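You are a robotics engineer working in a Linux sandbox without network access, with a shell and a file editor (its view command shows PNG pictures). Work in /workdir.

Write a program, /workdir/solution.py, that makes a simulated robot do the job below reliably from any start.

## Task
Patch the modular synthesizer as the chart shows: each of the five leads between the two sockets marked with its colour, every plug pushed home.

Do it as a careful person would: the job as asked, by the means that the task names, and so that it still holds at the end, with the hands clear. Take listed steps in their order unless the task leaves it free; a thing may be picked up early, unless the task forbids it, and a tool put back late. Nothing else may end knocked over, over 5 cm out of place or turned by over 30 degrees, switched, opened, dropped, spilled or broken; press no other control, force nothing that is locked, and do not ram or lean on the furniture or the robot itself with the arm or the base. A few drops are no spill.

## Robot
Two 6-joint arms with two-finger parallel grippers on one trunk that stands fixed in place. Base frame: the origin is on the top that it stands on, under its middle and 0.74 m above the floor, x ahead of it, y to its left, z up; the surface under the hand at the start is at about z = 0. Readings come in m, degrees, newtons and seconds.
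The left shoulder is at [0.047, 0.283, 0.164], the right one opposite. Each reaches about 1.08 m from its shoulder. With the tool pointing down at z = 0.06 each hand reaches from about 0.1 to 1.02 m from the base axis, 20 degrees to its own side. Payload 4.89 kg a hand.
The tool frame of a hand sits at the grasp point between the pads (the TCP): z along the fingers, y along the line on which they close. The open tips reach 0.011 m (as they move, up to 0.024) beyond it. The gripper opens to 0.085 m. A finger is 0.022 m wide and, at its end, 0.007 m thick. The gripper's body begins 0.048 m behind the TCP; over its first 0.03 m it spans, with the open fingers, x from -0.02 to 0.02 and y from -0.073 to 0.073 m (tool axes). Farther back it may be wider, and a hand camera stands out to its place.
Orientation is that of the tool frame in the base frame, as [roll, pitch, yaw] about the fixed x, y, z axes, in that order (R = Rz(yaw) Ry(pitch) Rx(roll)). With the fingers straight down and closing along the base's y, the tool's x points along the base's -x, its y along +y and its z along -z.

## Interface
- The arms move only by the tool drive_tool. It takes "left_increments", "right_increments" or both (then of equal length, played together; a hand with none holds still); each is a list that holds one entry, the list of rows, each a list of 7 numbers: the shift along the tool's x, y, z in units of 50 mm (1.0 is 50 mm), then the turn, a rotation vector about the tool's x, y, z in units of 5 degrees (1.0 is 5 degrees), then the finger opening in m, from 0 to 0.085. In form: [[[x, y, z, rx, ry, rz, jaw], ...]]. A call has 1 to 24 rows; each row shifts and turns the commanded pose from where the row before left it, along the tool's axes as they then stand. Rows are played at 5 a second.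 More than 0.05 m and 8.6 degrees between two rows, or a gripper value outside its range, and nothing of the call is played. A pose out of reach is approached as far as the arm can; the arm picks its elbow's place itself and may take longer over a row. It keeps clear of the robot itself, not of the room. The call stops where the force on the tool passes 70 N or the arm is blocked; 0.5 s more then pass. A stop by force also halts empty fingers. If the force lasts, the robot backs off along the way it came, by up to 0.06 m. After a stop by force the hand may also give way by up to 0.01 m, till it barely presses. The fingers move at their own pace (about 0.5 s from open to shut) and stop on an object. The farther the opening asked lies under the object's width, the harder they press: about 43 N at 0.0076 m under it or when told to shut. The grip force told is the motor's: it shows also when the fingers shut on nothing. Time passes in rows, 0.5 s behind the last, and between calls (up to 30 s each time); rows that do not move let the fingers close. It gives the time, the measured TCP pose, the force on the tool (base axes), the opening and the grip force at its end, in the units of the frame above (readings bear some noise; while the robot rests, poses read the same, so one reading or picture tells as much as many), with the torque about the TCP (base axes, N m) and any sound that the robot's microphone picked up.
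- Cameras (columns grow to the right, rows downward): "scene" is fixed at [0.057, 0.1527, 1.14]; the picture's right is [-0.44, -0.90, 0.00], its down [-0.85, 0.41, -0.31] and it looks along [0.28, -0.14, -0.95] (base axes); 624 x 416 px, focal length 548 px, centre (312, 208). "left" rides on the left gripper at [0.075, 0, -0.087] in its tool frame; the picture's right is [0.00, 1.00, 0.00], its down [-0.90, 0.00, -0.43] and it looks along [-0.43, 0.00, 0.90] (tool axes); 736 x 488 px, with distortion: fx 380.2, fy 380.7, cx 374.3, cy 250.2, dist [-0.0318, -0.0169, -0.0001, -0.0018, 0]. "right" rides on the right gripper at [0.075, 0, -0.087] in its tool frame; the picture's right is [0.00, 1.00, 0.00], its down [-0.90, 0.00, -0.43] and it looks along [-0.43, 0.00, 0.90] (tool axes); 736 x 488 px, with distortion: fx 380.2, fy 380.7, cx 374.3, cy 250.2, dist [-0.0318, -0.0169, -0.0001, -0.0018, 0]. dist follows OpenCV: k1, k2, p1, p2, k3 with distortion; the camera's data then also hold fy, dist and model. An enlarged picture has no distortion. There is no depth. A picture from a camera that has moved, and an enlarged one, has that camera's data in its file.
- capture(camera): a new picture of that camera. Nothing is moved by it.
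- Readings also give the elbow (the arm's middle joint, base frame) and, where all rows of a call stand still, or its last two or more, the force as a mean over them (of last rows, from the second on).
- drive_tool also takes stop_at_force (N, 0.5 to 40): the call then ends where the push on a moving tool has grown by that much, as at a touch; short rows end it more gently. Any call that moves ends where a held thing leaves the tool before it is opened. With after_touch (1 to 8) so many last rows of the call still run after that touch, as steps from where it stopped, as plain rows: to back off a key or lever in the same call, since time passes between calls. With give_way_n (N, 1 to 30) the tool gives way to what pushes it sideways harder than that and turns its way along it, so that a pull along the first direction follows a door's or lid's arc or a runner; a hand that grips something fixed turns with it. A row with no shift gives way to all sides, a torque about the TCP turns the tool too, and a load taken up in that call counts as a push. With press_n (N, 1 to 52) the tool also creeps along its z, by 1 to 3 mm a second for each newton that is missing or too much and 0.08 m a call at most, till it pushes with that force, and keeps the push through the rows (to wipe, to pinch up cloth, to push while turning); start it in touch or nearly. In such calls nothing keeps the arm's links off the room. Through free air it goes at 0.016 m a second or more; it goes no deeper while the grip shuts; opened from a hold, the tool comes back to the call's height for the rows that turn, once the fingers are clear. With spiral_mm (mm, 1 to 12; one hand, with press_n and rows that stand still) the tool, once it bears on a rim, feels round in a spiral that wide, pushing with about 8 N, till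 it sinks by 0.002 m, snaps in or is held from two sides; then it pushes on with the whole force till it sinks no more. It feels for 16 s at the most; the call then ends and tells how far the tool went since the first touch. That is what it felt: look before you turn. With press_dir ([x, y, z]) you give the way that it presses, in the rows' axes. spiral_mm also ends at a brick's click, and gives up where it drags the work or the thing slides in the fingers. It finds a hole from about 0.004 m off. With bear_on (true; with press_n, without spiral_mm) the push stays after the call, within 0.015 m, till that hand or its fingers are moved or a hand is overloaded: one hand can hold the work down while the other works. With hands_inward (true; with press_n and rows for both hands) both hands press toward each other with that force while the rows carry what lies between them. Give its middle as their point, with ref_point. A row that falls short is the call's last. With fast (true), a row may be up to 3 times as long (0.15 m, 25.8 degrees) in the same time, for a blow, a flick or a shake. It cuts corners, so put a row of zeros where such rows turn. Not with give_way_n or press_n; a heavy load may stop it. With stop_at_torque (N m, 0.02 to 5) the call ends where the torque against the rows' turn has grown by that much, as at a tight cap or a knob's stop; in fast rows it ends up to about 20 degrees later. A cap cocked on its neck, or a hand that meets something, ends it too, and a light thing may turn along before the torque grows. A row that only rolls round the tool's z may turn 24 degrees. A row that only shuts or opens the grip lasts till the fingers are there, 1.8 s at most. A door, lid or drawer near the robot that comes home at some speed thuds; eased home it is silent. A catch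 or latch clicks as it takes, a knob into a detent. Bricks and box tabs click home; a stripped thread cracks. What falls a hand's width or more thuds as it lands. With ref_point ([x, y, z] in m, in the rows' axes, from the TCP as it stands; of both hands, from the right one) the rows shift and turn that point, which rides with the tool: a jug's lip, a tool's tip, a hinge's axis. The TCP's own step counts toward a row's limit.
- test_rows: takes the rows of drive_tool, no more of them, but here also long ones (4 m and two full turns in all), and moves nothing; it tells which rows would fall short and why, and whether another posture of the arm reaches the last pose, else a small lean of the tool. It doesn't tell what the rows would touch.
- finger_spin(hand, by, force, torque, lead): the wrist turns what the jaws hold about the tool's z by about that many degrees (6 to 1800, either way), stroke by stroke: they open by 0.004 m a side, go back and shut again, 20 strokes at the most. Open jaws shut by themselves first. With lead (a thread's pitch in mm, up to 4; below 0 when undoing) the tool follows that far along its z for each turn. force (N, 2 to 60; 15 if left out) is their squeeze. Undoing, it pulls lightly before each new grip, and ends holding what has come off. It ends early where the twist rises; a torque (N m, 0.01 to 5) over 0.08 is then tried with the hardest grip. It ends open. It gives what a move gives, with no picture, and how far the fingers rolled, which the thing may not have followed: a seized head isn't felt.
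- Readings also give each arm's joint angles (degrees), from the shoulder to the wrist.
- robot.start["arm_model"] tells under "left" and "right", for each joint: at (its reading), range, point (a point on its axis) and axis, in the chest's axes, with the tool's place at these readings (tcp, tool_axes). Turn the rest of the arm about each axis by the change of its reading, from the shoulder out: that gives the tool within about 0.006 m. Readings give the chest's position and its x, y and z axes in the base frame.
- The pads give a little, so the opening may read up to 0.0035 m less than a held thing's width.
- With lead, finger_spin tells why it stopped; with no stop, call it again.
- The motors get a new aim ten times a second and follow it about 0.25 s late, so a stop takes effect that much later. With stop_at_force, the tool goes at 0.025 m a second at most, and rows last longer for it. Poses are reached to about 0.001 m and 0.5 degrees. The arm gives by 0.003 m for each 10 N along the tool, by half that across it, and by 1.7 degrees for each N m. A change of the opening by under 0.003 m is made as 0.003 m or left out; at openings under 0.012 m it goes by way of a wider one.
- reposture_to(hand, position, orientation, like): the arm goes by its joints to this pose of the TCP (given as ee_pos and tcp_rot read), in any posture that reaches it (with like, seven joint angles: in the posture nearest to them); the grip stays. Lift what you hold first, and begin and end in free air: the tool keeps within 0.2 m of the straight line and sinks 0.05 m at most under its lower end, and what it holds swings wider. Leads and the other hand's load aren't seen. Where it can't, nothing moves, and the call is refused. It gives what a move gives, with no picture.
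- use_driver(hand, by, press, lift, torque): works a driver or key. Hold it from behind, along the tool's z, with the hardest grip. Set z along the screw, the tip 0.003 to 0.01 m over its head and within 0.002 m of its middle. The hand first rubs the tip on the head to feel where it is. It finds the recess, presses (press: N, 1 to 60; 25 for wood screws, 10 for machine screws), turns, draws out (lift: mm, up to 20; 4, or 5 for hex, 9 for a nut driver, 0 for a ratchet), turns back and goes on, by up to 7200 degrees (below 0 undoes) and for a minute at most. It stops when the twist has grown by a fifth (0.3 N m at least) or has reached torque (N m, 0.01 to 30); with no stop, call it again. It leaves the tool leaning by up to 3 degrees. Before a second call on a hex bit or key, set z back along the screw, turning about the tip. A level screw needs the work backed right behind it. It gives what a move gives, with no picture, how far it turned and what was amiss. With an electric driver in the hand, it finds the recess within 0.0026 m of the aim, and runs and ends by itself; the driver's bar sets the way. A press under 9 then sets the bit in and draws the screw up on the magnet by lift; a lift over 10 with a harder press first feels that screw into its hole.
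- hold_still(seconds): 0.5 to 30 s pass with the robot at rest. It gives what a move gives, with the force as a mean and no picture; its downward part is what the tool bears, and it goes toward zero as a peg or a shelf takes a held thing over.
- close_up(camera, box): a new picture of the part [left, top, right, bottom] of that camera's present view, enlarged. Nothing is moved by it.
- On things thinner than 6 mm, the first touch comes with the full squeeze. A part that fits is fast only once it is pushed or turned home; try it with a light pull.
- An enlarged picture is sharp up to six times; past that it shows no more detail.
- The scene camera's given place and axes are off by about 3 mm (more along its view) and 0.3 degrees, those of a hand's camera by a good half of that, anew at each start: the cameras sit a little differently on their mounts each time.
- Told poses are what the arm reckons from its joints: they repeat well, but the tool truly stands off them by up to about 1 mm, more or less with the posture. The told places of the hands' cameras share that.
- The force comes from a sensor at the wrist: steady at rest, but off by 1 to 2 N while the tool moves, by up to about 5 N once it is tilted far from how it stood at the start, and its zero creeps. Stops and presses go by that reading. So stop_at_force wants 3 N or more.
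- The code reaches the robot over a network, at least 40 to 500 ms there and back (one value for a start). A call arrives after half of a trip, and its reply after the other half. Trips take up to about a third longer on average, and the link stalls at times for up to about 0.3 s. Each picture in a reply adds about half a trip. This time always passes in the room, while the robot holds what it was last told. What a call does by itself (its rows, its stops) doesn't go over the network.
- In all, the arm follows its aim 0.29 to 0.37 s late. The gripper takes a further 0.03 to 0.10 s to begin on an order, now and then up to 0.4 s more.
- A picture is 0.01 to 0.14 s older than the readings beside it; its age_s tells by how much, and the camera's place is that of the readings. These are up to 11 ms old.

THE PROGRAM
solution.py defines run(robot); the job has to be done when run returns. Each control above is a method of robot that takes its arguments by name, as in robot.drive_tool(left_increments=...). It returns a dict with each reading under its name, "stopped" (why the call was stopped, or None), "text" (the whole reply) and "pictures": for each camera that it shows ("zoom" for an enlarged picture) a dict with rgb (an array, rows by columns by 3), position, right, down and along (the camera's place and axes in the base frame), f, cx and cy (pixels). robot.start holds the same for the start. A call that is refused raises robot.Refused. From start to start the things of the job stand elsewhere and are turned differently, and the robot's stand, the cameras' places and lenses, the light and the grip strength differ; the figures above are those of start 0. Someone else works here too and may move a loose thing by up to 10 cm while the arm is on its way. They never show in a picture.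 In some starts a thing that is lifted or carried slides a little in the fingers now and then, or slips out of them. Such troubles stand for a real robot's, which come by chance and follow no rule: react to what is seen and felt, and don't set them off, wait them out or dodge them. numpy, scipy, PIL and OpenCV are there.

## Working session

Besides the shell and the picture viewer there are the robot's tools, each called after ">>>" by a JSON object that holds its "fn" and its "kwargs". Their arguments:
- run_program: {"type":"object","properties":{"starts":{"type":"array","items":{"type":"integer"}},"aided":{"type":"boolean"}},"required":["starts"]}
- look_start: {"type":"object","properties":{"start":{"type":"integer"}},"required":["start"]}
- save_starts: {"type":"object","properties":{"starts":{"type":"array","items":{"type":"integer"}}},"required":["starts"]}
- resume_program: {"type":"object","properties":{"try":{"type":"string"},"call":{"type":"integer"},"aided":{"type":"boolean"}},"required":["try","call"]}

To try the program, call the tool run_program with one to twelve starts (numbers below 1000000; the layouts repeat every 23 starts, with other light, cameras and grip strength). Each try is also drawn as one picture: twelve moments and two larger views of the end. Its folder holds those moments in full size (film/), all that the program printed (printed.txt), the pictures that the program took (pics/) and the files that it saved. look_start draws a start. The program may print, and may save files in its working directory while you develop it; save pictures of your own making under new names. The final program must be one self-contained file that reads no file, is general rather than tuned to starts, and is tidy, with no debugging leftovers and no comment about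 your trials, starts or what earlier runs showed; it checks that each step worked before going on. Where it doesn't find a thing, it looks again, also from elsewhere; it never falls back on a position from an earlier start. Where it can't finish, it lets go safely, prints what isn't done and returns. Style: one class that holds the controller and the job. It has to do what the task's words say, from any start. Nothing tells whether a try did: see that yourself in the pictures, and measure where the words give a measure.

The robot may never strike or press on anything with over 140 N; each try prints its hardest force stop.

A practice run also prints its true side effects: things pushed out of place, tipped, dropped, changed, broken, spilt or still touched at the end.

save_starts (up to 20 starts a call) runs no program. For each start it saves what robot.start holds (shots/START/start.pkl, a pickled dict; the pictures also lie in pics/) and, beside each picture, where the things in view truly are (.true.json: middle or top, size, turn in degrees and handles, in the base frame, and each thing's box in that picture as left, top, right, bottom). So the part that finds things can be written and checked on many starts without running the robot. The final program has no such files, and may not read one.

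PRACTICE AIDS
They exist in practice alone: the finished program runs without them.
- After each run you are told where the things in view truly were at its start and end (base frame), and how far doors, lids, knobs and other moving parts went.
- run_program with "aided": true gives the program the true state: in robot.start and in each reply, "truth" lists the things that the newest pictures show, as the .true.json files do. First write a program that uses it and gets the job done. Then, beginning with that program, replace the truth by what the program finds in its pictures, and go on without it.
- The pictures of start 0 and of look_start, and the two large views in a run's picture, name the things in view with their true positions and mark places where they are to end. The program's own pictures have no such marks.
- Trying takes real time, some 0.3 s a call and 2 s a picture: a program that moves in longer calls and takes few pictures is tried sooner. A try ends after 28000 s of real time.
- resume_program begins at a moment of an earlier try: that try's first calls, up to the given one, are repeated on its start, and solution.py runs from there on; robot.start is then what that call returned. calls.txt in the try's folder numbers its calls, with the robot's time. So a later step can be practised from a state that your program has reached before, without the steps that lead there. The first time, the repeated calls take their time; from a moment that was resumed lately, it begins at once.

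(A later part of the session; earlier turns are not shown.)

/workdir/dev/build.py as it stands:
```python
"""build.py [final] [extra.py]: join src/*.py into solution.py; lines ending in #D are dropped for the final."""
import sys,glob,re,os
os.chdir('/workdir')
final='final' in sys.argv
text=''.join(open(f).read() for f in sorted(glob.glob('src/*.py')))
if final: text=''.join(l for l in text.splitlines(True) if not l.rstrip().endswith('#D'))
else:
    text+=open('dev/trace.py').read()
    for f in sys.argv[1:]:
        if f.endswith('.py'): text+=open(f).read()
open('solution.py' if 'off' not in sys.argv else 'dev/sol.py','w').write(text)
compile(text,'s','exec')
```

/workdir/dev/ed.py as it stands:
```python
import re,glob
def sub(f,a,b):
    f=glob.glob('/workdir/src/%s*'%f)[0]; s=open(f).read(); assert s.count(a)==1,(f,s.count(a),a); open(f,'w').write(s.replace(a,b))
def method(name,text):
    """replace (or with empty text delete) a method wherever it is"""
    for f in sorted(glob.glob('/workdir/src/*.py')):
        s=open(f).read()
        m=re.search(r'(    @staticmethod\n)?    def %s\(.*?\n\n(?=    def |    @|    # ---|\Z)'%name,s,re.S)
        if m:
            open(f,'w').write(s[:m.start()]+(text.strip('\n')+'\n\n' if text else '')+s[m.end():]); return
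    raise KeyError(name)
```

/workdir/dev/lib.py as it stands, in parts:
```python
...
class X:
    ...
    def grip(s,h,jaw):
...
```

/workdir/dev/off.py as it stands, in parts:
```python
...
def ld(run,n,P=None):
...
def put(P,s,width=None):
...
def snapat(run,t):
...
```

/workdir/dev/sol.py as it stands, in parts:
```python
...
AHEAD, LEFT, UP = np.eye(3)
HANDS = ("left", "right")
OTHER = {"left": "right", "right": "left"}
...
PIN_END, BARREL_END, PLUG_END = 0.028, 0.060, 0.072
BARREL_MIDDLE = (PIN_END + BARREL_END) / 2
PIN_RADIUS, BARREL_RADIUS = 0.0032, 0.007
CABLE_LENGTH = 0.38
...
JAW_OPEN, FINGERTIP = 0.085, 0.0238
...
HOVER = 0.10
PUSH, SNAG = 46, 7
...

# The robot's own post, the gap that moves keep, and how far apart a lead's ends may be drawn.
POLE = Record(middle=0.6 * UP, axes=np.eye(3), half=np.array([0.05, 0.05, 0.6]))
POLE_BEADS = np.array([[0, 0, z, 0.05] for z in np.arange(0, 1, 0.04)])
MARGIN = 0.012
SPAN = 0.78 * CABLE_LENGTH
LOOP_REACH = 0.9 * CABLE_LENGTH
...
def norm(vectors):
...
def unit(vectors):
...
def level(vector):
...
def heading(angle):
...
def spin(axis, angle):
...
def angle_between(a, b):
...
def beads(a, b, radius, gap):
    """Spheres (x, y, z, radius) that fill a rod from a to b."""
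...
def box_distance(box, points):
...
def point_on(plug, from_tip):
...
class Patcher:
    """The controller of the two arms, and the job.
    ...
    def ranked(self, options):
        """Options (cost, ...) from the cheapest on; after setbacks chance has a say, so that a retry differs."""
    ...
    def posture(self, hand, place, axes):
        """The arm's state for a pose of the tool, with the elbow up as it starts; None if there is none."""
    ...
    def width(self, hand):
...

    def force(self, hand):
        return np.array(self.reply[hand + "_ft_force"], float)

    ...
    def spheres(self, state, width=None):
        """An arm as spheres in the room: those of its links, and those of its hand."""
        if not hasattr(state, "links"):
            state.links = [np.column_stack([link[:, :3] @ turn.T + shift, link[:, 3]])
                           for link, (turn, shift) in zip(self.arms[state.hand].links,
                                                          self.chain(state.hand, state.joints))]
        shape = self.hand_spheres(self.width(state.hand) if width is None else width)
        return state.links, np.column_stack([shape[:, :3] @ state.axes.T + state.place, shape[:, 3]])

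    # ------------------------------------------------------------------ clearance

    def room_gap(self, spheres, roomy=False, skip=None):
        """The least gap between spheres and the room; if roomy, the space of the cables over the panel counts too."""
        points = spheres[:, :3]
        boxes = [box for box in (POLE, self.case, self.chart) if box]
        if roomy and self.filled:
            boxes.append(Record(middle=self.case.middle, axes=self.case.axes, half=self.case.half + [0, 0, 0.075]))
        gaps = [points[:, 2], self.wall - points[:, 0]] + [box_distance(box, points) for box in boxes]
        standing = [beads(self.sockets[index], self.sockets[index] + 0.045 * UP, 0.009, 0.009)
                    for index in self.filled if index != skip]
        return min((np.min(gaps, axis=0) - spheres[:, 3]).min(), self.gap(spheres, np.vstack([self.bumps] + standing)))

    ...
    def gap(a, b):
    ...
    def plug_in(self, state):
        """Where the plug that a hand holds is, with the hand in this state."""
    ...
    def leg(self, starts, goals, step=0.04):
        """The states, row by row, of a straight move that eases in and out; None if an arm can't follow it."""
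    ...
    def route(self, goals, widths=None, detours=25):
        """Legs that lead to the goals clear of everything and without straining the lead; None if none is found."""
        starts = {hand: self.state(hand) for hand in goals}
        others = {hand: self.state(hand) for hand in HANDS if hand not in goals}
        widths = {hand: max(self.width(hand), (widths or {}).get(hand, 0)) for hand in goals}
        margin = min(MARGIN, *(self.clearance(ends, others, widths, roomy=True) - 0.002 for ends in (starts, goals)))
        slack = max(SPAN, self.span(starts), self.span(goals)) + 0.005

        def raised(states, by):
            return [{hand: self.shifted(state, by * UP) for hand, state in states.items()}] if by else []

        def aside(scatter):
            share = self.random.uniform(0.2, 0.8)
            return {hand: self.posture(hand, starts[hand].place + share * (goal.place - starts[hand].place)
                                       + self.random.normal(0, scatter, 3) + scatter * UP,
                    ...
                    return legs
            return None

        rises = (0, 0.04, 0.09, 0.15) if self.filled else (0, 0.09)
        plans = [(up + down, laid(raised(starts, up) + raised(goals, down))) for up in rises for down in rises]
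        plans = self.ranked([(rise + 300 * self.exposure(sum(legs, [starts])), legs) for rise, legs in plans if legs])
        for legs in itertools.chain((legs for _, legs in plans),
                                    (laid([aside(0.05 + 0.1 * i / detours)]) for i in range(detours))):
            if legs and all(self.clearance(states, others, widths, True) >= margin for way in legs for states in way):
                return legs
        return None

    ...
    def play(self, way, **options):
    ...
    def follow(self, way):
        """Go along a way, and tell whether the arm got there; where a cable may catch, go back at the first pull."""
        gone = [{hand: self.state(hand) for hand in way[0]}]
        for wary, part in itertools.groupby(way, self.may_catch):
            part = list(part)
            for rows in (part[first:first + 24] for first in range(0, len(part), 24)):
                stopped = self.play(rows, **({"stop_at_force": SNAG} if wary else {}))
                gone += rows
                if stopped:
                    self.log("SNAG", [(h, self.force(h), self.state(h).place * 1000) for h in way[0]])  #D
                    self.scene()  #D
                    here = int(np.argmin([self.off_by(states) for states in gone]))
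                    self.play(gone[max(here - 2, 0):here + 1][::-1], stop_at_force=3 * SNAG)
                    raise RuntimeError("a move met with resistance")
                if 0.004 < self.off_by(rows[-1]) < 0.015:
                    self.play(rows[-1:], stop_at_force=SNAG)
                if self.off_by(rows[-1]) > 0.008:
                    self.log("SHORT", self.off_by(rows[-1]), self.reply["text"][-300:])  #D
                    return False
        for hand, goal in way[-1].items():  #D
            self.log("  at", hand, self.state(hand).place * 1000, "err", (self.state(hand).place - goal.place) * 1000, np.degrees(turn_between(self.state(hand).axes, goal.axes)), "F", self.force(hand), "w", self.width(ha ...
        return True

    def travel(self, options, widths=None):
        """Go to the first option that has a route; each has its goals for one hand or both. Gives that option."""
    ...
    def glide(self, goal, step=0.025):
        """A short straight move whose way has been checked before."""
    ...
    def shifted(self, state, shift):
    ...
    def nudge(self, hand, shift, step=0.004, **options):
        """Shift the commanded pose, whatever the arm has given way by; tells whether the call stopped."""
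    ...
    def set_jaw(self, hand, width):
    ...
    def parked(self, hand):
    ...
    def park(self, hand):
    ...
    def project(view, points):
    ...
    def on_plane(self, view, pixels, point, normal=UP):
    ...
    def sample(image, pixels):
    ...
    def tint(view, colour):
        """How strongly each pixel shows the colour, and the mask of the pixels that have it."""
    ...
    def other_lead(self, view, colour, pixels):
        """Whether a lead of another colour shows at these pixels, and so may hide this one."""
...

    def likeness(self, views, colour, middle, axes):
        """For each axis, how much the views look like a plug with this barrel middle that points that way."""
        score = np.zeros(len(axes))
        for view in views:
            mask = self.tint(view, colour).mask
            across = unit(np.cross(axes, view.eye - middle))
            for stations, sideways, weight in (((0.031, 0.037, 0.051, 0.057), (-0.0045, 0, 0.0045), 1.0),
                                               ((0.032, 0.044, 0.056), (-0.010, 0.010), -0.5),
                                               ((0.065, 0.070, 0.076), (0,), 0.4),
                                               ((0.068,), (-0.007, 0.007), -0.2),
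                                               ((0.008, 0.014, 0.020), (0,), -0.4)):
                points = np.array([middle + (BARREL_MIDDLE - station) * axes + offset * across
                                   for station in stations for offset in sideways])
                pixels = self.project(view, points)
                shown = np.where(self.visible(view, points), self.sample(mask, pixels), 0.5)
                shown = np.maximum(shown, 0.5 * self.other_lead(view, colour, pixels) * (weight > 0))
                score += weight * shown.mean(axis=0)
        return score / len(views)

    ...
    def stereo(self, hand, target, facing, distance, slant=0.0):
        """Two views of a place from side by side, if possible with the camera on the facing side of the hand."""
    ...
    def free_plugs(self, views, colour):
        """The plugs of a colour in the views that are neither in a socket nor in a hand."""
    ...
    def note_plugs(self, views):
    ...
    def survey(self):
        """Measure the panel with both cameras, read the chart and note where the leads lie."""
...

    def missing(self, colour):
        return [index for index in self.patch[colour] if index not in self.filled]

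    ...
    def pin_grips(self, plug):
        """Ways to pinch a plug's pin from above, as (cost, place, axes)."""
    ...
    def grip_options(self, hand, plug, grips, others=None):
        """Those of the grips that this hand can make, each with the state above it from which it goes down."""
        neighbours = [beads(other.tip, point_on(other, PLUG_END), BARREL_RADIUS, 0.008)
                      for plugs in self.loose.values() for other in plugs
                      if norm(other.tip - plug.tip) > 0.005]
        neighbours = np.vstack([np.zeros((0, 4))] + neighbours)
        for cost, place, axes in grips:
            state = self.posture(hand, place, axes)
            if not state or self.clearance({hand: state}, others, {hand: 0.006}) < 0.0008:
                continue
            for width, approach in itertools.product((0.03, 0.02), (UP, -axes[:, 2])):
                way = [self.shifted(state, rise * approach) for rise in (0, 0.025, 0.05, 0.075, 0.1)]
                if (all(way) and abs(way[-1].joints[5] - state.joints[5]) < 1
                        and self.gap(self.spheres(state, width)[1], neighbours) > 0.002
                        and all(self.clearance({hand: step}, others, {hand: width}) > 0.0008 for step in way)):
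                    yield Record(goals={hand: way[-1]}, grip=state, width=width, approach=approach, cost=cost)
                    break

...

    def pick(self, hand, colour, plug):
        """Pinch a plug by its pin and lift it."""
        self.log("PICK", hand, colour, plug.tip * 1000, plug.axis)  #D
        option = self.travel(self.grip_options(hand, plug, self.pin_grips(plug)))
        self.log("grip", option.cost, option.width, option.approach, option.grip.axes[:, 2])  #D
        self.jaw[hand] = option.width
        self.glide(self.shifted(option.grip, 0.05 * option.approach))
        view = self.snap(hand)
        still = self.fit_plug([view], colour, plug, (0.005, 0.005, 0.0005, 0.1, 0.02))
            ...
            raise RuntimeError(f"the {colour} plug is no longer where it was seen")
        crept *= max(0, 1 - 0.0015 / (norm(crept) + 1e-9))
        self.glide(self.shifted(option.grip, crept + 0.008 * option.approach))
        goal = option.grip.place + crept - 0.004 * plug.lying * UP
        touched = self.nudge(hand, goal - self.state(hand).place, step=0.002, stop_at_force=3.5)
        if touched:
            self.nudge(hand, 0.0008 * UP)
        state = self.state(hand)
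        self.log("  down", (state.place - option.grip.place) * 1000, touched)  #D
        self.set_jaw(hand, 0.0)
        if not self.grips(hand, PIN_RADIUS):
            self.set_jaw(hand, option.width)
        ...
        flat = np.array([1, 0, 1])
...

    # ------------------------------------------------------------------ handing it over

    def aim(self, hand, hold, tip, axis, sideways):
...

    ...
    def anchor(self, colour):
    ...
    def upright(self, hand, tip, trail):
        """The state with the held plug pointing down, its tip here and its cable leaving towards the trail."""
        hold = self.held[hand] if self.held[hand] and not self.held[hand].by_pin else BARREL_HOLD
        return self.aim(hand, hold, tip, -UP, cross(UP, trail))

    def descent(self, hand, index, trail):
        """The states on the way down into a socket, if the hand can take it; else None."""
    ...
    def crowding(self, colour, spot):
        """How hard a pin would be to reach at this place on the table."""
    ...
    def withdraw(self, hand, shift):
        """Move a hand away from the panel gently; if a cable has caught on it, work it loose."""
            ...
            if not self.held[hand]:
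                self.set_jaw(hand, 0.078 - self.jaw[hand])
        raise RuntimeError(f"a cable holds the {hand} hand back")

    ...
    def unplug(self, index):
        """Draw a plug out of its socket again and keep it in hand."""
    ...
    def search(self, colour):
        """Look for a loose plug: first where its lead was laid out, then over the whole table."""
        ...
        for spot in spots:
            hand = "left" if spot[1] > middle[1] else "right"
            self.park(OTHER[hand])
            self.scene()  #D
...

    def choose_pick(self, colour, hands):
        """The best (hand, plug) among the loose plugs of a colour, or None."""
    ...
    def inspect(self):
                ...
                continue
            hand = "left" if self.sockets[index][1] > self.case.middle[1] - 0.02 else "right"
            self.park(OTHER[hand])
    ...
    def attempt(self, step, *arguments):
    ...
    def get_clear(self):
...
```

```bash
cd /workdir; cp -r src dev/src_025; cat > /tmp/a.py <<'E'
from ed import *
sub('0','''PIN_RADIUS, BARREL_RADIUS = 0.0032, 0.007''','''PIN_RADIUS, BARREL_RADIUS, CABLE_RADIUS = 0.0032, 0.007, 0.002''')
sub('0','''# The robot's own post, the gap that moves keep, and how far apart a lead's ends may be drawn.''',
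'''# The robot's own post and the gap that moves keep. An arm that comes too near to itself changes its posture.''')
sub('0','''MARGIN = 0.012
SPAN''','''MARGIN, OWN_MARGIN = 0.012, 0.016

# How far apart a lead's ends may be drawn, and how far its loop reaches.
SPAN''')
method('room_gap','''
    def room_gap(self, spheres, skip=None):
        """The least gap between spheres and the room, with the plugs that stand in sockets other than this one."""
        points = spheres[:, :3]
        gaps = [points[:, 2], self.wall - points[:, 0]]
        gaps += [box_distance(box, points) for box in (POLE, self.case, self.chart) if box]
        standing = [beads(self.sockets[index], self.sockets[index] + 0.045 * UP, 0.009, 0.009)
                    for index in self.filled if index != skip]
        return min((np.min(gaps, axis=0) - spheres[:, 3]).min(), self.gap(spheres, np.vstack([self.bumps] + standing)))

    def cable_gap(self, spheres):
        """The least gap between spheres and the space that the cables take over the panel."""
        if not self.filled:
            return np.inf
        space = Record(middle=self.case.middle, axes=self.case.axes, half=self.case.half + 0.075 * UP)
        return (box_distance(space, spheres[:, :3]) - spheres[:, 3]).min()

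    def own_gap(self, state):
        """The least gap of an arm to itself, with its fingers open."""
        links, palm = self.spheres(state, JAW_OPEN)
        return min(self.gap(np.vstack([*links[3:], palm]), np.vstack(links[:2])),
                   self.gap(palm[palm[:, 3] < 0.04], links[2]), self.gap(links[1], POLE_BEADS))
''')
method('clearance','''
    def gaps(self, states, others=None, widths=None, roomy=False, skip=None):
        """The gaps of arms in these states to each other, themselves and the room; if roomy, for cables and plugs too."""
        everyone = {hand: self.state(hand) for hand in HANDS if hand not in states} | (others or {}) | states
        bodies = {hand: self.spheres(state, (widths or {}).get(hand)) for hand, state in everyone.items()}
        (links_a, palm_a), (links_b, palm_b) = bodies.values()
        gaps = [min(self.gap(palm_a, palm_b), self.gap(np.vstack([*links_a, palm_a]), np.vstack(links_b)) - 0.02,
                    self.gap(np.vstack(links_a), palm_b) - 0.02)]
        for hand, state in states.items():
            links, palm = bodies[hand]
            body = np.vstack([*links[2:], palm])
            gaps += [self.own_gap(state) - OWN_MARGIN, self.room_gap(body, skip)]
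            if roomy:
                gaps.append(self.cable_gap(body))
            if roomy and self.held[hand]:
                plug = self.plug_spheres(self.plug_in(state))
                gaps += [self.room_gap(plug, skip), self.cable_gap(plug)]
        return np.array(gaps)

    def clearance(self, *arguments, **options):
        return self.gaps(*arguments, **options).min()

    @staticmethod
    def plug_spheres(plug):
        return np.vstack([beads(point_on(plug, PIN_RADIUS), point_on(plug, PIN_END), PIN_RADIUS, 0.005),
                          beads(point_on(plug, PIN_END + 0.003), point_on(plug, PLUG_END), BARREL_RADIUS, 0.008)])
''')
sub('3','''        margin = min(MARGIN, *(self.clearance(ends, others, widths, roomy=True) - 0.002 for ends in (starts, goals)))
''','''        margins = np.minimum(MARGIN, np.minimum(*(self.gaps(ends, others, widths, True) for ends in (starts, goals))) - 0.002)
''')
sub('3','''all(self.clearance(states, others, widths, True) >= margin for way in legs for states in way)''',
'''all(all(self.gaps(states, others, widths, True) >= margins) for way in legs for states in way)''')
sub('3','''                gone += rows
                if stopped:''','''                gone += rows
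                for hand in filter(self.lost, HANDS):
                    raise RuntimeError(f"the {self.held[hand].colour} plug has slipped from the fingers")
                if stopped:''')
sub('2','''    def force(self, hand):''','''    def lost(self, hand):
        return self.held[hand] and self.width(hand) < 0.002

    def force(self, hand):''')
sub('7','''            hold = self.held[hand]
            if hold and self.width(hand) < 0.002:
                self.held[hand], self.loose[hold.colour] = None, []
''','''            if self.lost(hand):
                self.loose[self.held[hand].colour], self.held[hand] = [], None
''')
sub('6','0.078 - self.jaw[hand]','0.05 if self.jaw[hand] < 0.04 else 0.028')
sub('6','''        neighbours = [beads(other.tip, point_on(other, PLUG_END), BARREL_RADIUS, 0.008)
                      for plugs in self.loose.values() for other in plugs
''','''        neighbours = [self.plug_spheres(other) for plugs in self.loose.values() for other in plugs
''')
sub('6','itertools.product((0.03, 0.02), (UP','itertools.product((0.03, 0.02, 0.014), (UP')
sub('6','''        crept *= max(0, 1 - 0.0015 / (norm(crept) + 1e-9))
        self.glide(self.shifted(option.grip, crept + 0.008 * option.approach))
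        goal = option.grip.place + crept - 0.004 * plug.lying * UP
        touched = self.nudge(hand, goal - self.state(hand).place, step=0.002, stop_at_force=3.5)
        if touched:
            self.nudge(hand, 0.0008 * UP)
        state = self.state(hand)
        self.log("  down", (state.place - option.grip.place) * 1000, touched)  #D
        self.set_jaw(hand, 0.0)
''','''        crept *= max(0, 1 - 0.0015 / (norm(crept) + 1e-9))
        state = self.pinch(hand, option, crept, plug.lying)
''')
sub('6','''    def pick(self, hand, colour, plug):''','''    def pinch(self, hand, option, shift, lying):
        """Go down to a grip, for a lying thing till the fingertips touch, and close the fingers; gives the state there."""
        self.glide(self.shifted(option.grip, shift + 0.008 * option.approach))
        goal = option.grip.place + shift - 0.004 * lying * UP
        if self.nudge(hand, goal - self.state(hand).place, step=0.002, stop_at_force=3.5):
            self.nudge(hand, 0.0008 * UP)
        state = self.state(hand)
        self.log("  down", (state.place - option.grip.place) * 1000)  #D
        self.set_jaw(hand, 0.0)
        return state

    def pick(self, hand, colour, plug):''')
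sub('6','''    # ------------------------------------------------------------------ handing it over
''','''    def pulls(self, hand, colour, plug, stretches):
        """Options for drawing a plug to a freer place by one of these stretches of its cable, the best first."""
        pulls = []
        for stretch, bearing, length in itertools.product(stretches, np.radians(np.arange(0, 360, 20)), (0.08, 0.14)):
            pull, lead = length * heading(bearing), level(stretch.tip - plug.tip)
            if pull @ lead > 0:
                pin = level(stretch.tip + pull) - norm(lead) * unit(lead + pull)
                cost = self.crowding(colour, pin) + 8 * norm(lead) + 0.3 * angle_between(unit(pull), unit(lead))
                cost += sum(20 * max(0.07 - norm(level(other.tip - pin)), 0) for other in self.loose[colour])
                pulls.append((cost, stretch, pull))
        for cost, stretch, pull in self.ranked(pulls)[:200]:
            if not hasattr(stretch, "option"):
                stretch.option = next(self.grip_options(hand, stretch, self.pin_grips(stretch)[:30]), None)
            lifted = stretch.option and self.shifted(stretch.option.grip, 0.025 * stretch.option.approach)
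            end = lifted and self.shifted(lifted, pull)
            way = end and self.leg({hand: lifted}, {hand: end})
            if way and all(self.clearance(states, None, {hand: 0.03}) > 0.004 for states in way):
                yield Record(**vars(stretch.option), way=[{hand: lifted}] + way, pull=pull)

    def tug(self, colour, plug):
        """Draw a plug whose pin cannot be gripped where it lies along the table by its cable."""
        hand = self.hand_for(plug.tip)
        self.park(OTHER[hand])
        stretches = self.find_cable(self.stereo(hand, point_on(plug, 0.13), plug.axis, 0.25), colour)
        option = self.travel(self.pulls(hand, colour, plug, stretches))
        self.log("TUG", hand, colour, plug.tip * 1000, len(stretches), option.grip.place * 1000, option.pull * 1000)  #D
        self.jaw[hand] = option.width
        self.pinch(hand, option, np.zeros(3), True)
        self.play(option.way, stop_at_force=SNAG)
        self.log("tugged", self.width(hand), self.force(hand))  #D
        self.set_jaw(hand, 0.03)
        self.loose[colour] = []
        self.withdraw(hand, HOVER * UP)

    # ------------------------------------------------------------------ handing it over
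''')
sub('4','''    def likeness(self,''','''    def find_cable(self, views, colour):
        """Stretches of cable that lie straight and alone on the table in two views, each as a pin that would lie there."""
        rows, columns = np.nonzero(self.tint(views[0], colour).mask)
        points = self.on_plane(views[0], np.column_stack([columns, rows]), CABLE_RADIUS * UP)
        points = points[self.sample(self.tint(views[1], colour).mask, self.project(views[1], points)) > 0.5]
        stretches = []
        for point in points[np.unique(np.round(points / 0.012), axis=0, return_index=True)[1]]:
            near = points[norm(points - point) < 0.018]
            middle = near.mean(axis=0)
            _, spread, directions = np.linalg.svd((near - middle) / np.sqrt(len(near)), full_matrices=False)
            around = middle + 0.014 * np.array([heading(angle) for angle in np.arange(0, 2 * np.pi, 0.1)])
            if (spread[0] > 0.009 and spread[1] < CABLE_RADIUS
                    and not self.other_lead(views[0], colour, self.project(views[0], around)).any()):
                stretches.append(Record(tip=level(middle) + 0.0125 * directions[0] + BARREL_RADIUS * UP, axis=directions[0]))
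        return stretches

    def likeness(self,''')
sub('5','''    def missing(self, colour):''','''    def hand_for(self, place):
        return "left" if place[1] > self.case.middle[1] else "right"

    def missing(self, colour):''')
sub('7','''            hand = "left" if spot[1] > middle[1] else "right"
''','''            hand = self.hand_for(spot)
''')
sub('7','''hand = "left" if self.sockets[index][1] > self.case.middle[1] - 0.02 else "right"''','''hand = self.hand_for(self.sockets[index] + 0.02 * LEFT)''')
method('fetch','''
    def look_closely(self, colour):
        """Find a loose plug of the colour and measure it from near by; gives the hand that has looked."""
        if not self.loose[colour]:
            self.search(colour)
        plug = self.loose[colour][0]
        hand, plug = self.choose_pick(colour, HANDS) or (self.hand_for(plug.tip), plug)
        self.park(OTHER[hand])
        for turn, slant in ((0, 0), (1.5, 0.55), (-1.5, 0.55)):
            views = self.stereo(hand, point_on(plug, BARREL_MIDDLE), spin(UP, turn) @ plug.axis, 0.19, slant)
            self.note_plugs(views)
            self.loose[colour] = [seen for seen in self.loose[colour] if getattr(seen, "views", None) is views]
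            if self.loose[colour]:
                return hand
        raise RuntimeError(f"the {colour} plug is no longer where it was seen")

    def fetch(self, colour):
        """Get a plug of the colour into a hand; a lead whose loose plugs are out of reach is moved first."""
        for _ in range(3):
            hand = self.look_closely(colour)
            choice = self.choose_pick(colour, [hand])
            if choice:
                return self.pick(hand, colour, choice[1])
            if self.choose_pick(colour, HANDS):
                continue
            if self.anchor(colour) is not None:
                return self.unplug(next(index for index in self.patch[colour] if index in self.filled))
            self.tug(colour, self.loose[colour][self.random.integers(len(self.loose[colour]))])
        raise RuntimeError(f"no {colour} plug can be gripped")
''')
E
dev/py /tmp/a.py && python3 dev/build.py off && cat > /tmp/a.py <<'E'
from off import *
for t,c in ((474.2,'green'),(960,'yellow')):
    n=snapat('025_start47',t)
    P,a=ld('025_start47',n-1); P,b=ld('025_start47',n)
    P.loose[c]=P.free_plugs([a,b],c)
    put(P,P.parked('right'))
    t0=time.time(); print(P.choose_pick(c,HANDS),time.time()-t0)
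    t0=time.time(); S=P.find_cable([a,b],c); print(len(S),time.time()-t0)
    im=np.clip(a.rgb[...,::-1],0,255).astype(np.uint8).copy()
    T=lambda p:tuple(int(x) for x in P.project(a,level(p)+.002*UP))
    for s in S: cv2.line(im,T(point_on(s,.008)),T(point_on(s,.017)),(255,255,255),1)
    for plug in P.loose[c]:
        t0=time.time(); o=next(P.pulls('left',c,plug,S),None); print(o and (o.grip.place,o.pull,o.width,o.grip.axes[:,2]),time.time()-t0)
        if o:
            g=o.grip.place+o.grip.axes[:,2]*.022
            cv2.arrowedLine(im,T(g),T(g+o.pull),(0,0,255),2)
    cv2.imwrite('/workdir/pics/%s.png'%c,im)
E
dev/py /tmp/a.py | grep -v cand; python3 dev/mont.py 2 730 pics/green.png pics/yellow.png
```

```text
choices []
None 0.22118878364562988
33 0.02223944664001465
(array([0.53, 0.22, 0.03]), array([-0.02,  0.14,  0.  ]), 0.03, array([-0.04, -0.17, -0.98])) 0.11951780319213867
(array([0.61, 0.28, 0.03]), array([-0.07,  0.12,  0.  ]), 0.03, array([ 0.05, -0.17, -0.98])) 0.13964152336120605
choices [(np.float64(1.4), 'left', array([362., 280.,   7.])), (np.float64(0.86), 'left', array([339., 290.,   7.])), (np.float64(1.49), 'right', array([362., 280.,   7.])), (np.float64(1.06), 'right', array([339., 290.,   7.]))]
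('left', namespace(tip=array([0.34, 0.29, 0.01]), axis=array([-0.81, -0.59,  0.  ]), support=26, match=np.float64(1.0), foot=12, inset=array([0.13, 0.38]), views=[namespace(hand='left', rgb=array([[[18.04, 19.46, 21.63],
        [18.8 , 20.17, 22.42],
        [19.25, 20.29, 22.99],
        ...,
        [72.67, 74.21, 73.56],
        [72.85, 74.17, 72.92],
        [72.38, 73.62, 72.61]],

       [[17.72, 18.97, 21.39],
        [18.32, 19.69, 22.08],
        [18.87, 20.01, 22.65],
        ...,
        [72.07, 73.94, 73.29],
        [72.22, 73.75, 72.66],
        [71.88, 73.21, 72.49]],

       [[17.99, 18.71, 21.67],
        [18.3 , 19.31, 22.25],
        [18.39, 19.63, 22.73],
        ...,
        [71.77, 73.78, 73.68],
        [71.68, 73.42, 73.14],
        [71.35, 72.82, 72.93]],

       ...,

       [[32.47, 35.19, 35.31],
        [30.2 , 32.76, 33.22],
        [25.27, 26.59, 27.81],
        ...,
        [21.11, 21.19, 23.25],
        [29.72, 29.32, 32.08],
        [33.39, 32.76, 36.12]],

       [[30.7 , 31.81, 33.01],
        [27.47, 28.3 , 29.92],
        [21.32, 21.59, 23.58],
        ...,
        [16.21, 16.65, 18.68],
        [25.58, 25.28, 27.84],
        [31.09, 30.51, 33.49]],

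       [[29.17, 29.27, 31.25],
        [25.36, 25.35, 27.64],
        [19.06, 19.18, 21.54],
        ...,
        [13.72, 14.69, 16.64],
        [22.39, 22.64, 24.86],
        [28.5 , 28.4 , 30.88]]], shape=(488, 736, 3), dtype=float32), f=380.2, lens=array([[380.2,   0. , 374.3],
       [  0. , 380.2, 250.2],
       [  0. ,   0. ,   1. ]]), centre=array([374.3, 250.2]), told=(array([0.34, 0.24, 0.28]), array([[-0.64,  0.77,  0.  ],
       [ 0.69,  0.58,  0.43],
       [ 0.33,  0.28, -0.9 ]])), fingers=[namespace(middle=array([0.37, 0.32, 0.2 ]), axes=array([[-0.76, -0.64, -0.  ],
       [-0.64,  0.76,  0.  ],
       [-0.  ,  0.  , -1.  ]]), half=array([0.01, 0.  , 0.02])), namespace(middle=array([0.43, 0.25, 0.2 ]), axes=array([[-0.76, -0.64, -0.  ],
       [-0.64,  0.76,  0.  ],
       [-0.  ,  0.  , -1.  ]]), half=array([0.01, 0.  , 0.02])), namespace(middle=array([0.36, 0.33, 0.23]), axes=array([[-0.76, -0.64, -0.  ],
       [-0.64,  0.76,  0.  ],
       [-0.  ,  0.  , -1.  ]]), half=array([0.01, 0.01, 0.02])), namespace(middle=array([0.44, 0.24, 0.23]), axes=array([[-0.76, -0.64, -0.  ],
       [-0.64,  0.76,  0.  ],
       [-0.  ,  0.  , -1.  ]]), half=array([0.01, 0.01, 0.02])), namespace(middle=array([0.36, 0.33, 0.25]), axes=array([[-0.76, -0.64, -0.  ],
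       [-0.64,  0.76,  0.  ],
       [-0.  ,  0.  , -1.  ]]), half=array([0.02, 0.01, 0.03])), namespace(middle=array([0.44, 0.24, 0.25]), axes=array([[-0.76, -0.64, -0.  ],
       [-0.64,  0.76,  0.  ],
       [-0.  ,  0.  , -1.  ]]), half=array([0.02, 0.01, 0.03])), namespace(middle=array([0.4 , 0.29, 0.36]), axes=array([[-0.76, -0.64, -0.  ],
       [-0.64,  0.76,  0.  ],
       [-0.  ,  0.  , -1.  ]]), half=array([0.04, 0.04, 0.09])), namespace(middle=array([ 0.41, -0.54,  0.37]), axes=array([[-0.,  1.,  0.],
       [ 1.,  0.,  0.],
       [ 0.,  0., -1.]]), half=array([0.01, 0.  , 0.02])), namespace(middle=array([ 0.31, -0.54,  0.37]), axes=array([[-0.,  1.,  0.],
       [ 1.,  0.,  0.],
       [ 0.,  0., -1.]]), half=array([0.01, 0.  , 0.02])), namespace(middle=array([ 0.42, -0.54,  0.39]), axes=array([[-0.,  1.,  0.],
       [ 1.,  0.,  0.],
       [ 0.,  0., -1.]]), half=array([0.01, 0.01, 0.02])), namespace(middle=array([ 0.3 , -0.54,  0.39]), axes=array([[-0.,  1.,  0.],
       [ 1.,  0.,  0.],
       [ 0.,  0., -1.]]), half=array([0.01, 0.01, 0.02])), namespace(middle=array([ 0.42, -0.54,  0.41]), axes=array([[-0.,  1.,  0.],
       [ 1.,  0.,  0.],
       [ 0.,  0., -1.]]), half=array([0.02, 0.01, 0.03])), namespace(middle=array([ 0.3 , -0.54,  0.41]), axes=array([[-0.,  1.,  0.],
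       [ 1.,  0.,  0.],
       [ 0.,  0., -1.]]), half=array([0.02, 0.01, 0.03])), namespace(middle=array([ 0.36, -0.54,  0.52]), axes=array([[-0.,  1.,  0.],
       [ 1.,  0.,  0.],
       [ 0.,  0., -1.]]), half=array([0.04, 0.04, 0.09]))], tints={'yellow': namespace(strength=array([[0., 0., 0., ..., 0., 0., 0.],
       [0., 0., 0., ..., 0., 0., 0.],
       [0., 0., 0., ..., 0., 0., 0.],
       ...,
       [0., 0., 0., ..., 0., 0., 0.],
       [0., 0., 0., ..., 0., 0., 0.],
       [0., 0., 0., ..., 0., 0., 0.]], shape=(488, 736), dtype=float32), mask=array([[0., 0., 0., ..., 0., 0., 0.],
       [0., 0., 0., ..., 0., 0., 0.],
       [0., 0., 0., ..., 0., 0., 0.],
       ...,
       [0., 0., 0., ..., 0., 0., 0.],
       [0., 0., 0., ..., 0., 0., 0.],
       [0., 0., 0., ..., 0., 0., 0.]], shape=(488, 736), dtype=float32)), 'red': namespace(strength=array([[0., 0., 0., ..., 0., 0., 0.],
       [0., 0., 0., ..., 0., 0., 0.],
       [0., 0., 0., ..., 0., 0., 0.],
       ...,
       [0., 0., 0., ..., 0., 0., 0.],
       [0., 0., 0., ..., 0., 0., 0.],
       [0., 0., 0., ..., 0., 0., 0.]], shape=(488, 736), dtype=float32), mask=array([[0., 0., 0., ..., 0., 0., 0.],
       [0., 0., 0., ..., 0., 0., 0.],
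       [0., 0., 0., ..., 0., 0., 0.],
       ...,
       [0., 0., 0., ..., 0., 0., 0.],
       [0., 0., 0., ..., 0., 0., 0.],
       [0., 0., 0., ..., 0., 0., 0.]], shape=(488, 736), dtype=float32)), 'green': namespace(strength=array([[0.  , 0.  , 0.  , ..., 0.57, 0.86, 0.98],
       [0.  , 0.  , 0.  , ..., 0.45, 1.33, 0.76],
       [0.  , 0.  , 0.  , ..., 0.  , 0.  , 0.  ],
       ...,
       [0.  , 0.  , 0.  , ..., 0.  , 0.  , 0.  ],
       [0.  , 0.  , 0.  , ..., 0.  , 0.  , 0.  ],
       [0.  , 0.  , 0.  , ..., 0.  , 0.  , 0.  ]], shape=(488, 736), dtype=float32), mask=array([[0., 0., 0., ..., 0., 0., 0.],
       [0., 0., 0., ..., 0., 0., 0.],
       [0., 0., 0., ..., 0., 0., 0.],
       ...,
       [0., 0., 0., ..., 0., 0., 0.],
       [0., 0., 0., ..., 0., 0., 0.],
       [0., 0., 0., ..., 0., 0., 0.]], shape=(488, 736), dtype=float32)), 'blue': namespace(strength=array([[2.61, 2.74, 3.22, ..., 0.  , 0.  , 0.  ],
       [3.01, 2.93, 3.36, ..., 0.  , 0.  , 0.  ],
       [2.79, 3.3 , 3.78, ..., 0.  , 0.  , 0.  ],
       ...,
       [0.  , 0.  , 1.32, ..., 1.21, 0.72, 0.63],
       [1.34, 2.01, 1.51, ..., 1.83, 0.79, 0.52],
       [1.2 , 1.17, 1.44, ..., 2.44, 1.6 , 1.11]], shape=(488, 736), dtype=float32), mask=array([[0., 0., 0., ..., 0., 0., 0.],
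       [0., 0., 0., ..., 0., 0., 0.],
       [0., 0., 0., ..., 0., 0., 0.],
       ...,
       [0., 0., 0., ..., 0., 0., 0.],
       [0., 0., 0., ..., 0., 0., 0.],
       [0., 0., 0., ..., 0., 0., 0.]], shape=(488, 736), dtype=float32)), 'purple': namespace(strength=array([[0.  , 0.  , 0.  , ..., 0.  , 0.  , 0.  ],
       [0.  , 0.  , 0.  , ..., 0.  , 0.  , 0.  ],
       [0.  , 0.  , 0.  , ..., 0.  , 0.  , 0.  ],
       ...,
       [0.  , 0.  , 0.  , ..., 0.32, 1.16, 1.62],
       [0.  , 0.  , 0.02, ..., 0.  , 0.98, 1.47],
       [0.28, 0.5 , 0.32, ..., 0.  , 0.1 , 0.66]], shape=(488, 736), dtype=float32), mask=array([[0., 0., 0., ..., 0., 0., 0.],
       [0., 0., 0., ..., 0., 0., 0.],
       [0., 0., 0., ..., 0., 0., 0.],
       ...,
       [0., 0., 0., ..., 0., 0., 0.],
       [0., 0., 0., ..., 0., 0., 0.],
       [0., 0., 0., ..., 0., 0., 0.]], shape=(488, 736), dtype=float32))}, eye=array([0.34, 0.24, 0.29]), axes=array([[-0.64,  0.76,  0.01],
       [ 0.69,  0.58,  0.43],
       [ 0.33,  0.28, -0.9 ]])), namespace(hand='left', rgb=array([[[59.2 , 10.26, 11.46],
        [60.01, 11.07, 11.48],
        [61.  , 12.42, 11.6 ],
        ...,
        [32.32, 34.29, 34.23],
        [31.39, 33.26, 33.44],
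        [30.9 , 32.63, 33.17]],

       [[58.56, 10.25, 11.49],
        [59.16, 10.88, 11.54],
        [59.72, 12.07, 11.6 ],
        ...,
        [32.19, 34.07, 34.18],
        [31.45, 33.13, 33.64],
        [31.36, 32.93, 33.76]],

       [[56.29, 10.13, 10.83],
        [56.39, 10.24, 10.68],
        [56.28, 10.8 , 10.6 ],
        ...,
        [32.15, 33.73, 34.32],
        [31.73, 32.98, 33.88],
        [32.1 , 33.23, 34.38]],

       ...,

       [[35.32, 34.38, 37.26],
        [34.4 , 33.58, 35.95],
        [29.49, 29.73, 31.22],
        ...,
        [19.08, 20.15, 21.94],
        [25.03, 25.75, 27.1 ],
        [27.72, 28.08, 29.39]],

       [[33.59, 32.88, 35.42],
        [30.72, 30.2 , 32.47],
        [23.93, 24.41, 26.06],
        ...,
        [14.61, 15.53, 17.86],
        [21.49, 21.61, 23.79],
        [26.14, 25.83, 27.8 ]],

       [[31.77, 31.2 , 33.55],
        [27.9 , 27.48, 29.72],
        [20.76, 21.17, 22.97],
        ...,
        [12.68, 13.5 , 15.98],
        [18.82, 18.81, 21.26],
        [23.76, 23.33, 25.5 ]]], shape=(488, 736, 3), dtype=float32), f=380.2, lens=array([[380.2,   0. , 374.3],
       [  0. , 380.2, 250.2],
       [  0. ,   0. ,   1. ]]), centre=array([374.3, 250.2]), told=(array([0.29, 0.3 , 0.28]), array([[-0.64,  0.77, -0.  ],
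       [ 0.69,  0.58,  0.43],
       [ 0.33,  0.28, -0.9 ]])), fingers=[namespace(middle=array([0.32, 0.38, 0.2 ]), axes=array([[-0.76, -0.64,  0.  ],
       [-0.64,  0.76, -0.  ],
       [-0.  , -0.  , -1.  ]]), half=array([0.01, 0.  , 0.02])), namespace(middle=array([0.38, 0.31, 0.2 ]), axes=array([[-0.76, -0.64,  0.  ],
       [-0.64,  0.76, -0.  ],
       [-0.  , -0.  , -1.  ]]), half=array([0.01, 0.  , 0.02])), namespace(middle=array([0.31, 0.39, 0.23]), axes=array([[-0.76, -0.64,  0.  ],
       [-0.64,  0.76, -0.  ],
       [-0.  , -0.  , -1.  ]]), half=array([0.01, 0.01, 0.02])), namespace(middle=array([0.39, 0.3 , 0.23]), axes=array([[-0.76, -0.64,  0.  ],
       [-0.64,  0.76, -0.  ],
       [-0.  , -0.  , -1.  ]]), half=array([0.01, 0.01, 0.02])), namespace(middle=array([0.31, 0.39, 0.25]), axes=array([[-0.76, -0.64,  0.  ],
       [-0.64,  0.76, -0.  ],
       [-0.  , -0.  , -1.  ]]), half=array([0.02, 0.01, 0.03])), namespace(middle=array([0.39, 0.3 , 0.25]), axes=array([[-0.76, -0.64,  0.  ],
       [-0.64,  0.76, -0.  ],
       [-0.  , -0.  , -1.  ]]), half=array([0.02, 0.01, 0.03])), namespace(middle=array([0.35, 0.35, 0.36]), axes=array([[-0.76, -0.64,  0.  ],
       [-0.64,  0.76, -0.  ],
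       [-0.  , -0.  , -1.  ]]), half=array([0.04, 0.04, 0.09])), namespace(middle=array([ 0.41, -0.54,  0.37]), axes=array([[-0.,  1., -0.],
       [ 1.,  0., -0.],
       [ 0., -0., -1.]]), half=array([0.01, 0.  , 0.02])), namespace(middle=array([ 0.31, -0.54,  0.37]), axes=array([[-0.,  1., -0.],
       [ 1.,  0., -0.],
       [ 0., -0., -1.]]), half=array([0.01, 0.  , 0.02])), namespace(middle=array([ 0.42, -0.54,  0.39]), axes=array([[-0.,  1., -0.],
       [ 1.,  0., -0.],
       [ 0., -0., -1.]]), half=array([0.01, 0.01, 0.02])), namespace(middle=array([ 0.3 , -0.54,  0.39]), axes=array([[-0.,  1., -0.],
       [ 1.,  0., -0.],
       [ 0., -0., -1.]]), half=array([0.01, 0.01, 0.02])), namespace(middle=array([ 0.42, -0.54,  0.41]), axes=array([[-0.,  1., -0.],
       [ 1.,  0., -0.],
       [ 0., -0., -1.]]), half=array([0.02, 0.01, 0.03])), namespace(middle=array([ 0.3 , -0.54,  0.41]), axes=array([[-0.,  1., -0.],
       [ 1.,  0., -0.],
       [ 0., -0., -1.]]), half=array([0.02, 0.01, 0.03])), namespace(middle=array([ 0.36, -0.54,  0.52]), axes=array([[-0.,  1., -0.],
       [ 1.,  0., -0.],
       [ 0., -0., -1.]]), half=array([0.04, 0.04, 0.09]))], tints={'yellow': namespace(strength=array([[0., 0., 0., ..., 0., 0., 0.],
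       [0., 0., 0., ..., 0., 0., 0.],
       [0., 0., 0., ..., 0., 0., 0.],
       ...,
       [0., 0., 0., ..., 0., 0., 0.],
       [0., 0., 0., ..., 0., 0., 0.],
       [0., 0., 0., ..., 0., 0., 0.]], shape=(488, 736), dtype=float32), mask=array([[0., 0., 0., ..., 0., 0., 0.],
       [0., 0., 0., ..., 0., 0., 0.],
       [0., 0., 0., ..., 0., 0., 0.],
       ...,
       [0., 0., 0., ..., 0., 0., 0.],
       [0., 0., 0., ..., 0., 0., 0.],
       [0., 0., 0., ..., 0., 0., 0.]], shape=(488, 736), dtype=float32)), 'red': namespace(strength=array([[46.79, 48.2 , 47.93, ...,  0.  ,  0.  ,  0.  ],
       [46.08, 47.08, 47.27, ...,  0.  ,  0.  ,  0.  ],
       [44.9 , 45.37, 45.31, ...,  0.  ,  0.  ,  0.  ],
       ...,
       [ 0.  ,  0.  ,  0.  , ...,  0.  ,  0.  ,  0.  ],
       [ 0.  ,  0.  ,  0.  , ...,  0.  ,  0.  ,  0.  ],
       [ 0.  ,  0.  ,  0.  , ...,  0.  ,  0.  ,  0.  ]], shape=(488, 736), dtype=float32), mask=array([[1., 1., 1., ..., 0., 0., 0.],
       [1., 1., 1., ..., 0., 0., 0.],
       [1., 1., 1., ..., 0., 0., 0.],
       ...,
       [0., 0., 0., ..., 0., 0., 0.],
       [0., 0., 0., ..., 0., 0., 0.],
       [0., 0., 0., ..., 0., 0., 0.]], shape=(488, 736), dtype=float32)), 'green': namespace(strength=array([[0., 0., 0., ..., 0., 0., 0.],
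       [0., 0., 0., ..., 0., 0., 0.],
       [0., 0., 0., ..., 0., 0., 0.],
       ...,
       [0., 0., 0., ..., 0., 0., 0.],
       [0., 0., 0., ..., 0., 0., 0.],
       [0., 0., 0., ..., 0., 0., 0.]], shape=(488, 736), dtype=float32), mask=array([[0., 0., 0., ..., 0., 0., 0.],
       [0., 0., 0., ..., 0., 0., 0.],
       [0., 0., 0., ..., 0., 0., 0.],
       ...,
       [0., 0., 0., ..., 0., 0., 0.],
       [0., 0., 0., ..., 0., 0., 0.],
       [0., 0., 0., ..., 0., 0., 0.]], shape=(488, 736), dtype=float32)), 'blue': namespace(strength=array([[0.  , 0.  , 0.  , ..., 0.  , 0.  , 0.25],
       [0.  , 0.  , 0.  , ..., 0.  , 0.22, 0.7 ],
       [0.  , 0.  , 0.  , ..., 0.37, 0.89, 1.27],
       ...,
       [0.  , 0.  , 1.19, ..., 2.19, 1.68, 1.31],
       [0.06, 0.26, 1.7 , ..., 2.81, 1.34, 0.47],
       [0.23, 0.42, 1.66, ..., 2.73, 1.25, 0.37]], shape=(488, 736), dtype=float32), mask=array([[0., 0., 0., ..., 0., 0., 0.],
       [0., 0., 0., ..., 0., 0., 0.],
       [0., 0., 0., ..., 0., 0., 0.],
       ...,
       [0., 0., 0., ..., 0., 0., 0.],
       [0., 0., 0., ..., 0., 0., 0.],
       [0., 0., 0., ..., 0., 0., 0.]], shape=(488, 736), dtype=float32)), 'purple': namespace(strength=array([[0.  , 0.  , 0.  , ..., 0.  , 0.  , 0.  ],
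       [0.  , 0.  , 0.  , ..., 0.  , 0.  , 0.  ],
       [0.  , 0.  , 0.  , ..., 0.  , 0.  , 0.  ],
       ...,
       [1.97, 1.69, 0.  , ..., 0.  , 0.  , 0.  ],
       [1.57, 1.23, 0.  , ..., 0.  , 0.29, 0.87],
       [1.31, 1.08, 0.  , ..., 0.  , 0.53, 1.07]], shape=(488, 736), dtype=float32), mask=array([[0., 0., 0., ..., 0., 0., 0.],
       [0., 0., 0., ..., 0., 0., 0.],
       [0., 0., 0., ..., 0., 0., 0.],
       ...,
       [0., 0., 0., ..., 0., 0., 0.],
       [0., 0., 0., ..., 0., 0., 0.],
       [0., 0., 0., ..., 0., 0., 0.]], shape=(488, 736), dtype=float32))}, eye=array([0.29, 0.3 , 0.28]), axes=array([[-0.64,  0.76,  0.  ],
       [ 0.69,  0.58,  0.43],
       [ 0.33,  0.28, -0.9 ]]))], lying=np.True_)) 0.43317270278930664
29 0.022577762603759766
(array([0.41, 0.34, 0.03]), array([0.04, 0.07, 0.  ]), 0.02, array([ 0.,  0., -1.])) 0.10500550270080566
(array([0.41, 0.34, 0.03]), array([0.11, 0.09, 0.  ]), 0.02, array([ 0.,  0., -1.])) 0.09397172927856445
```

View /workdir/pics/m.png

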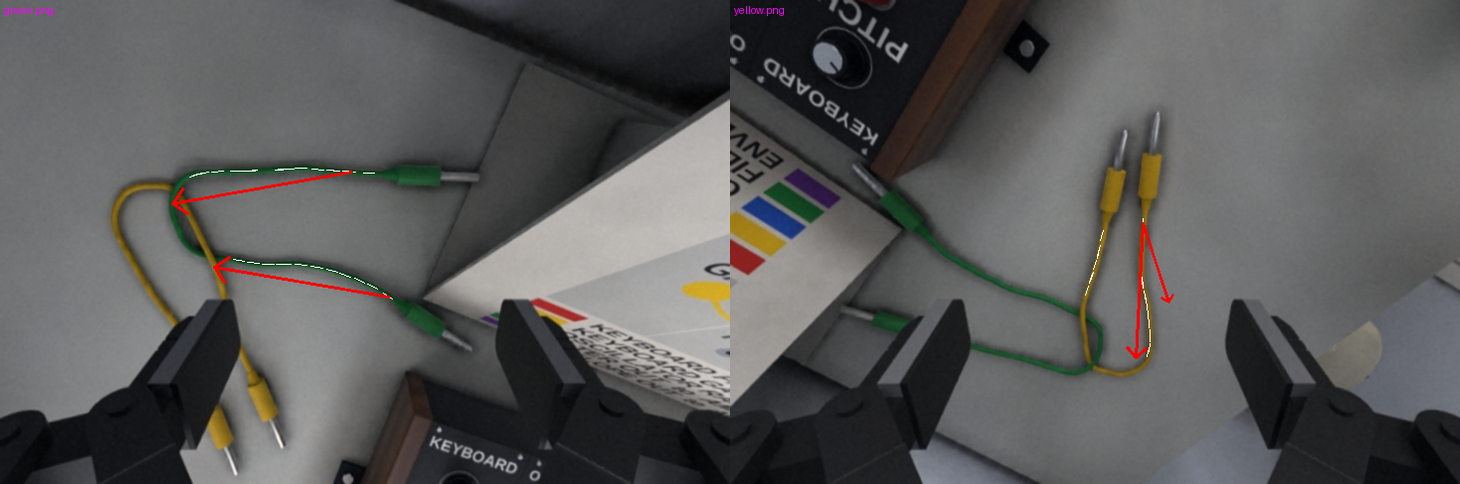

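```bash
cd /workdir; cat > /tmp/a.py <<'E'
from ed import *
sub('6','''                cost = self.crowding(colour, pin) + 8 * norm(lead) + 0.3 * angle_between(unit(pull), unit(lead))
''','''                cost = self.crowding(colour, pin) + 0.3 * angle_between(unit(pull), unit(lead))
                cost += 8 * norm(stretch.tip - point_on(plug, PLUG_END))
''')
E
dev/py /tmp/a.py; cat > /tmp/x.py <<'E'

def run(robot):
    import traceback
    p=Patcher(robot)
    try:
        p.survey()
        for c in ('green','blue','red'):
            def go():
                p.look_closely(c); p.log('BEFORE',[(q.tip*1000,q.axis) for q in p.loose[c]])
                p.tug(c,p.loose[c][0]); p.scene()
                p.look_closely(c); p.log('AFTER',[(q.tip*1000,q.axis) for q in p.loose[c]])
            if not p.attempt(go): p.get_clear()
        p.get_clear()
    except Exception as e: print(repr(e)[:200]); p.log(traceback.format_exc())
E
python3 dev/build.py /tmp/x.py
```

```text
(no output)
```

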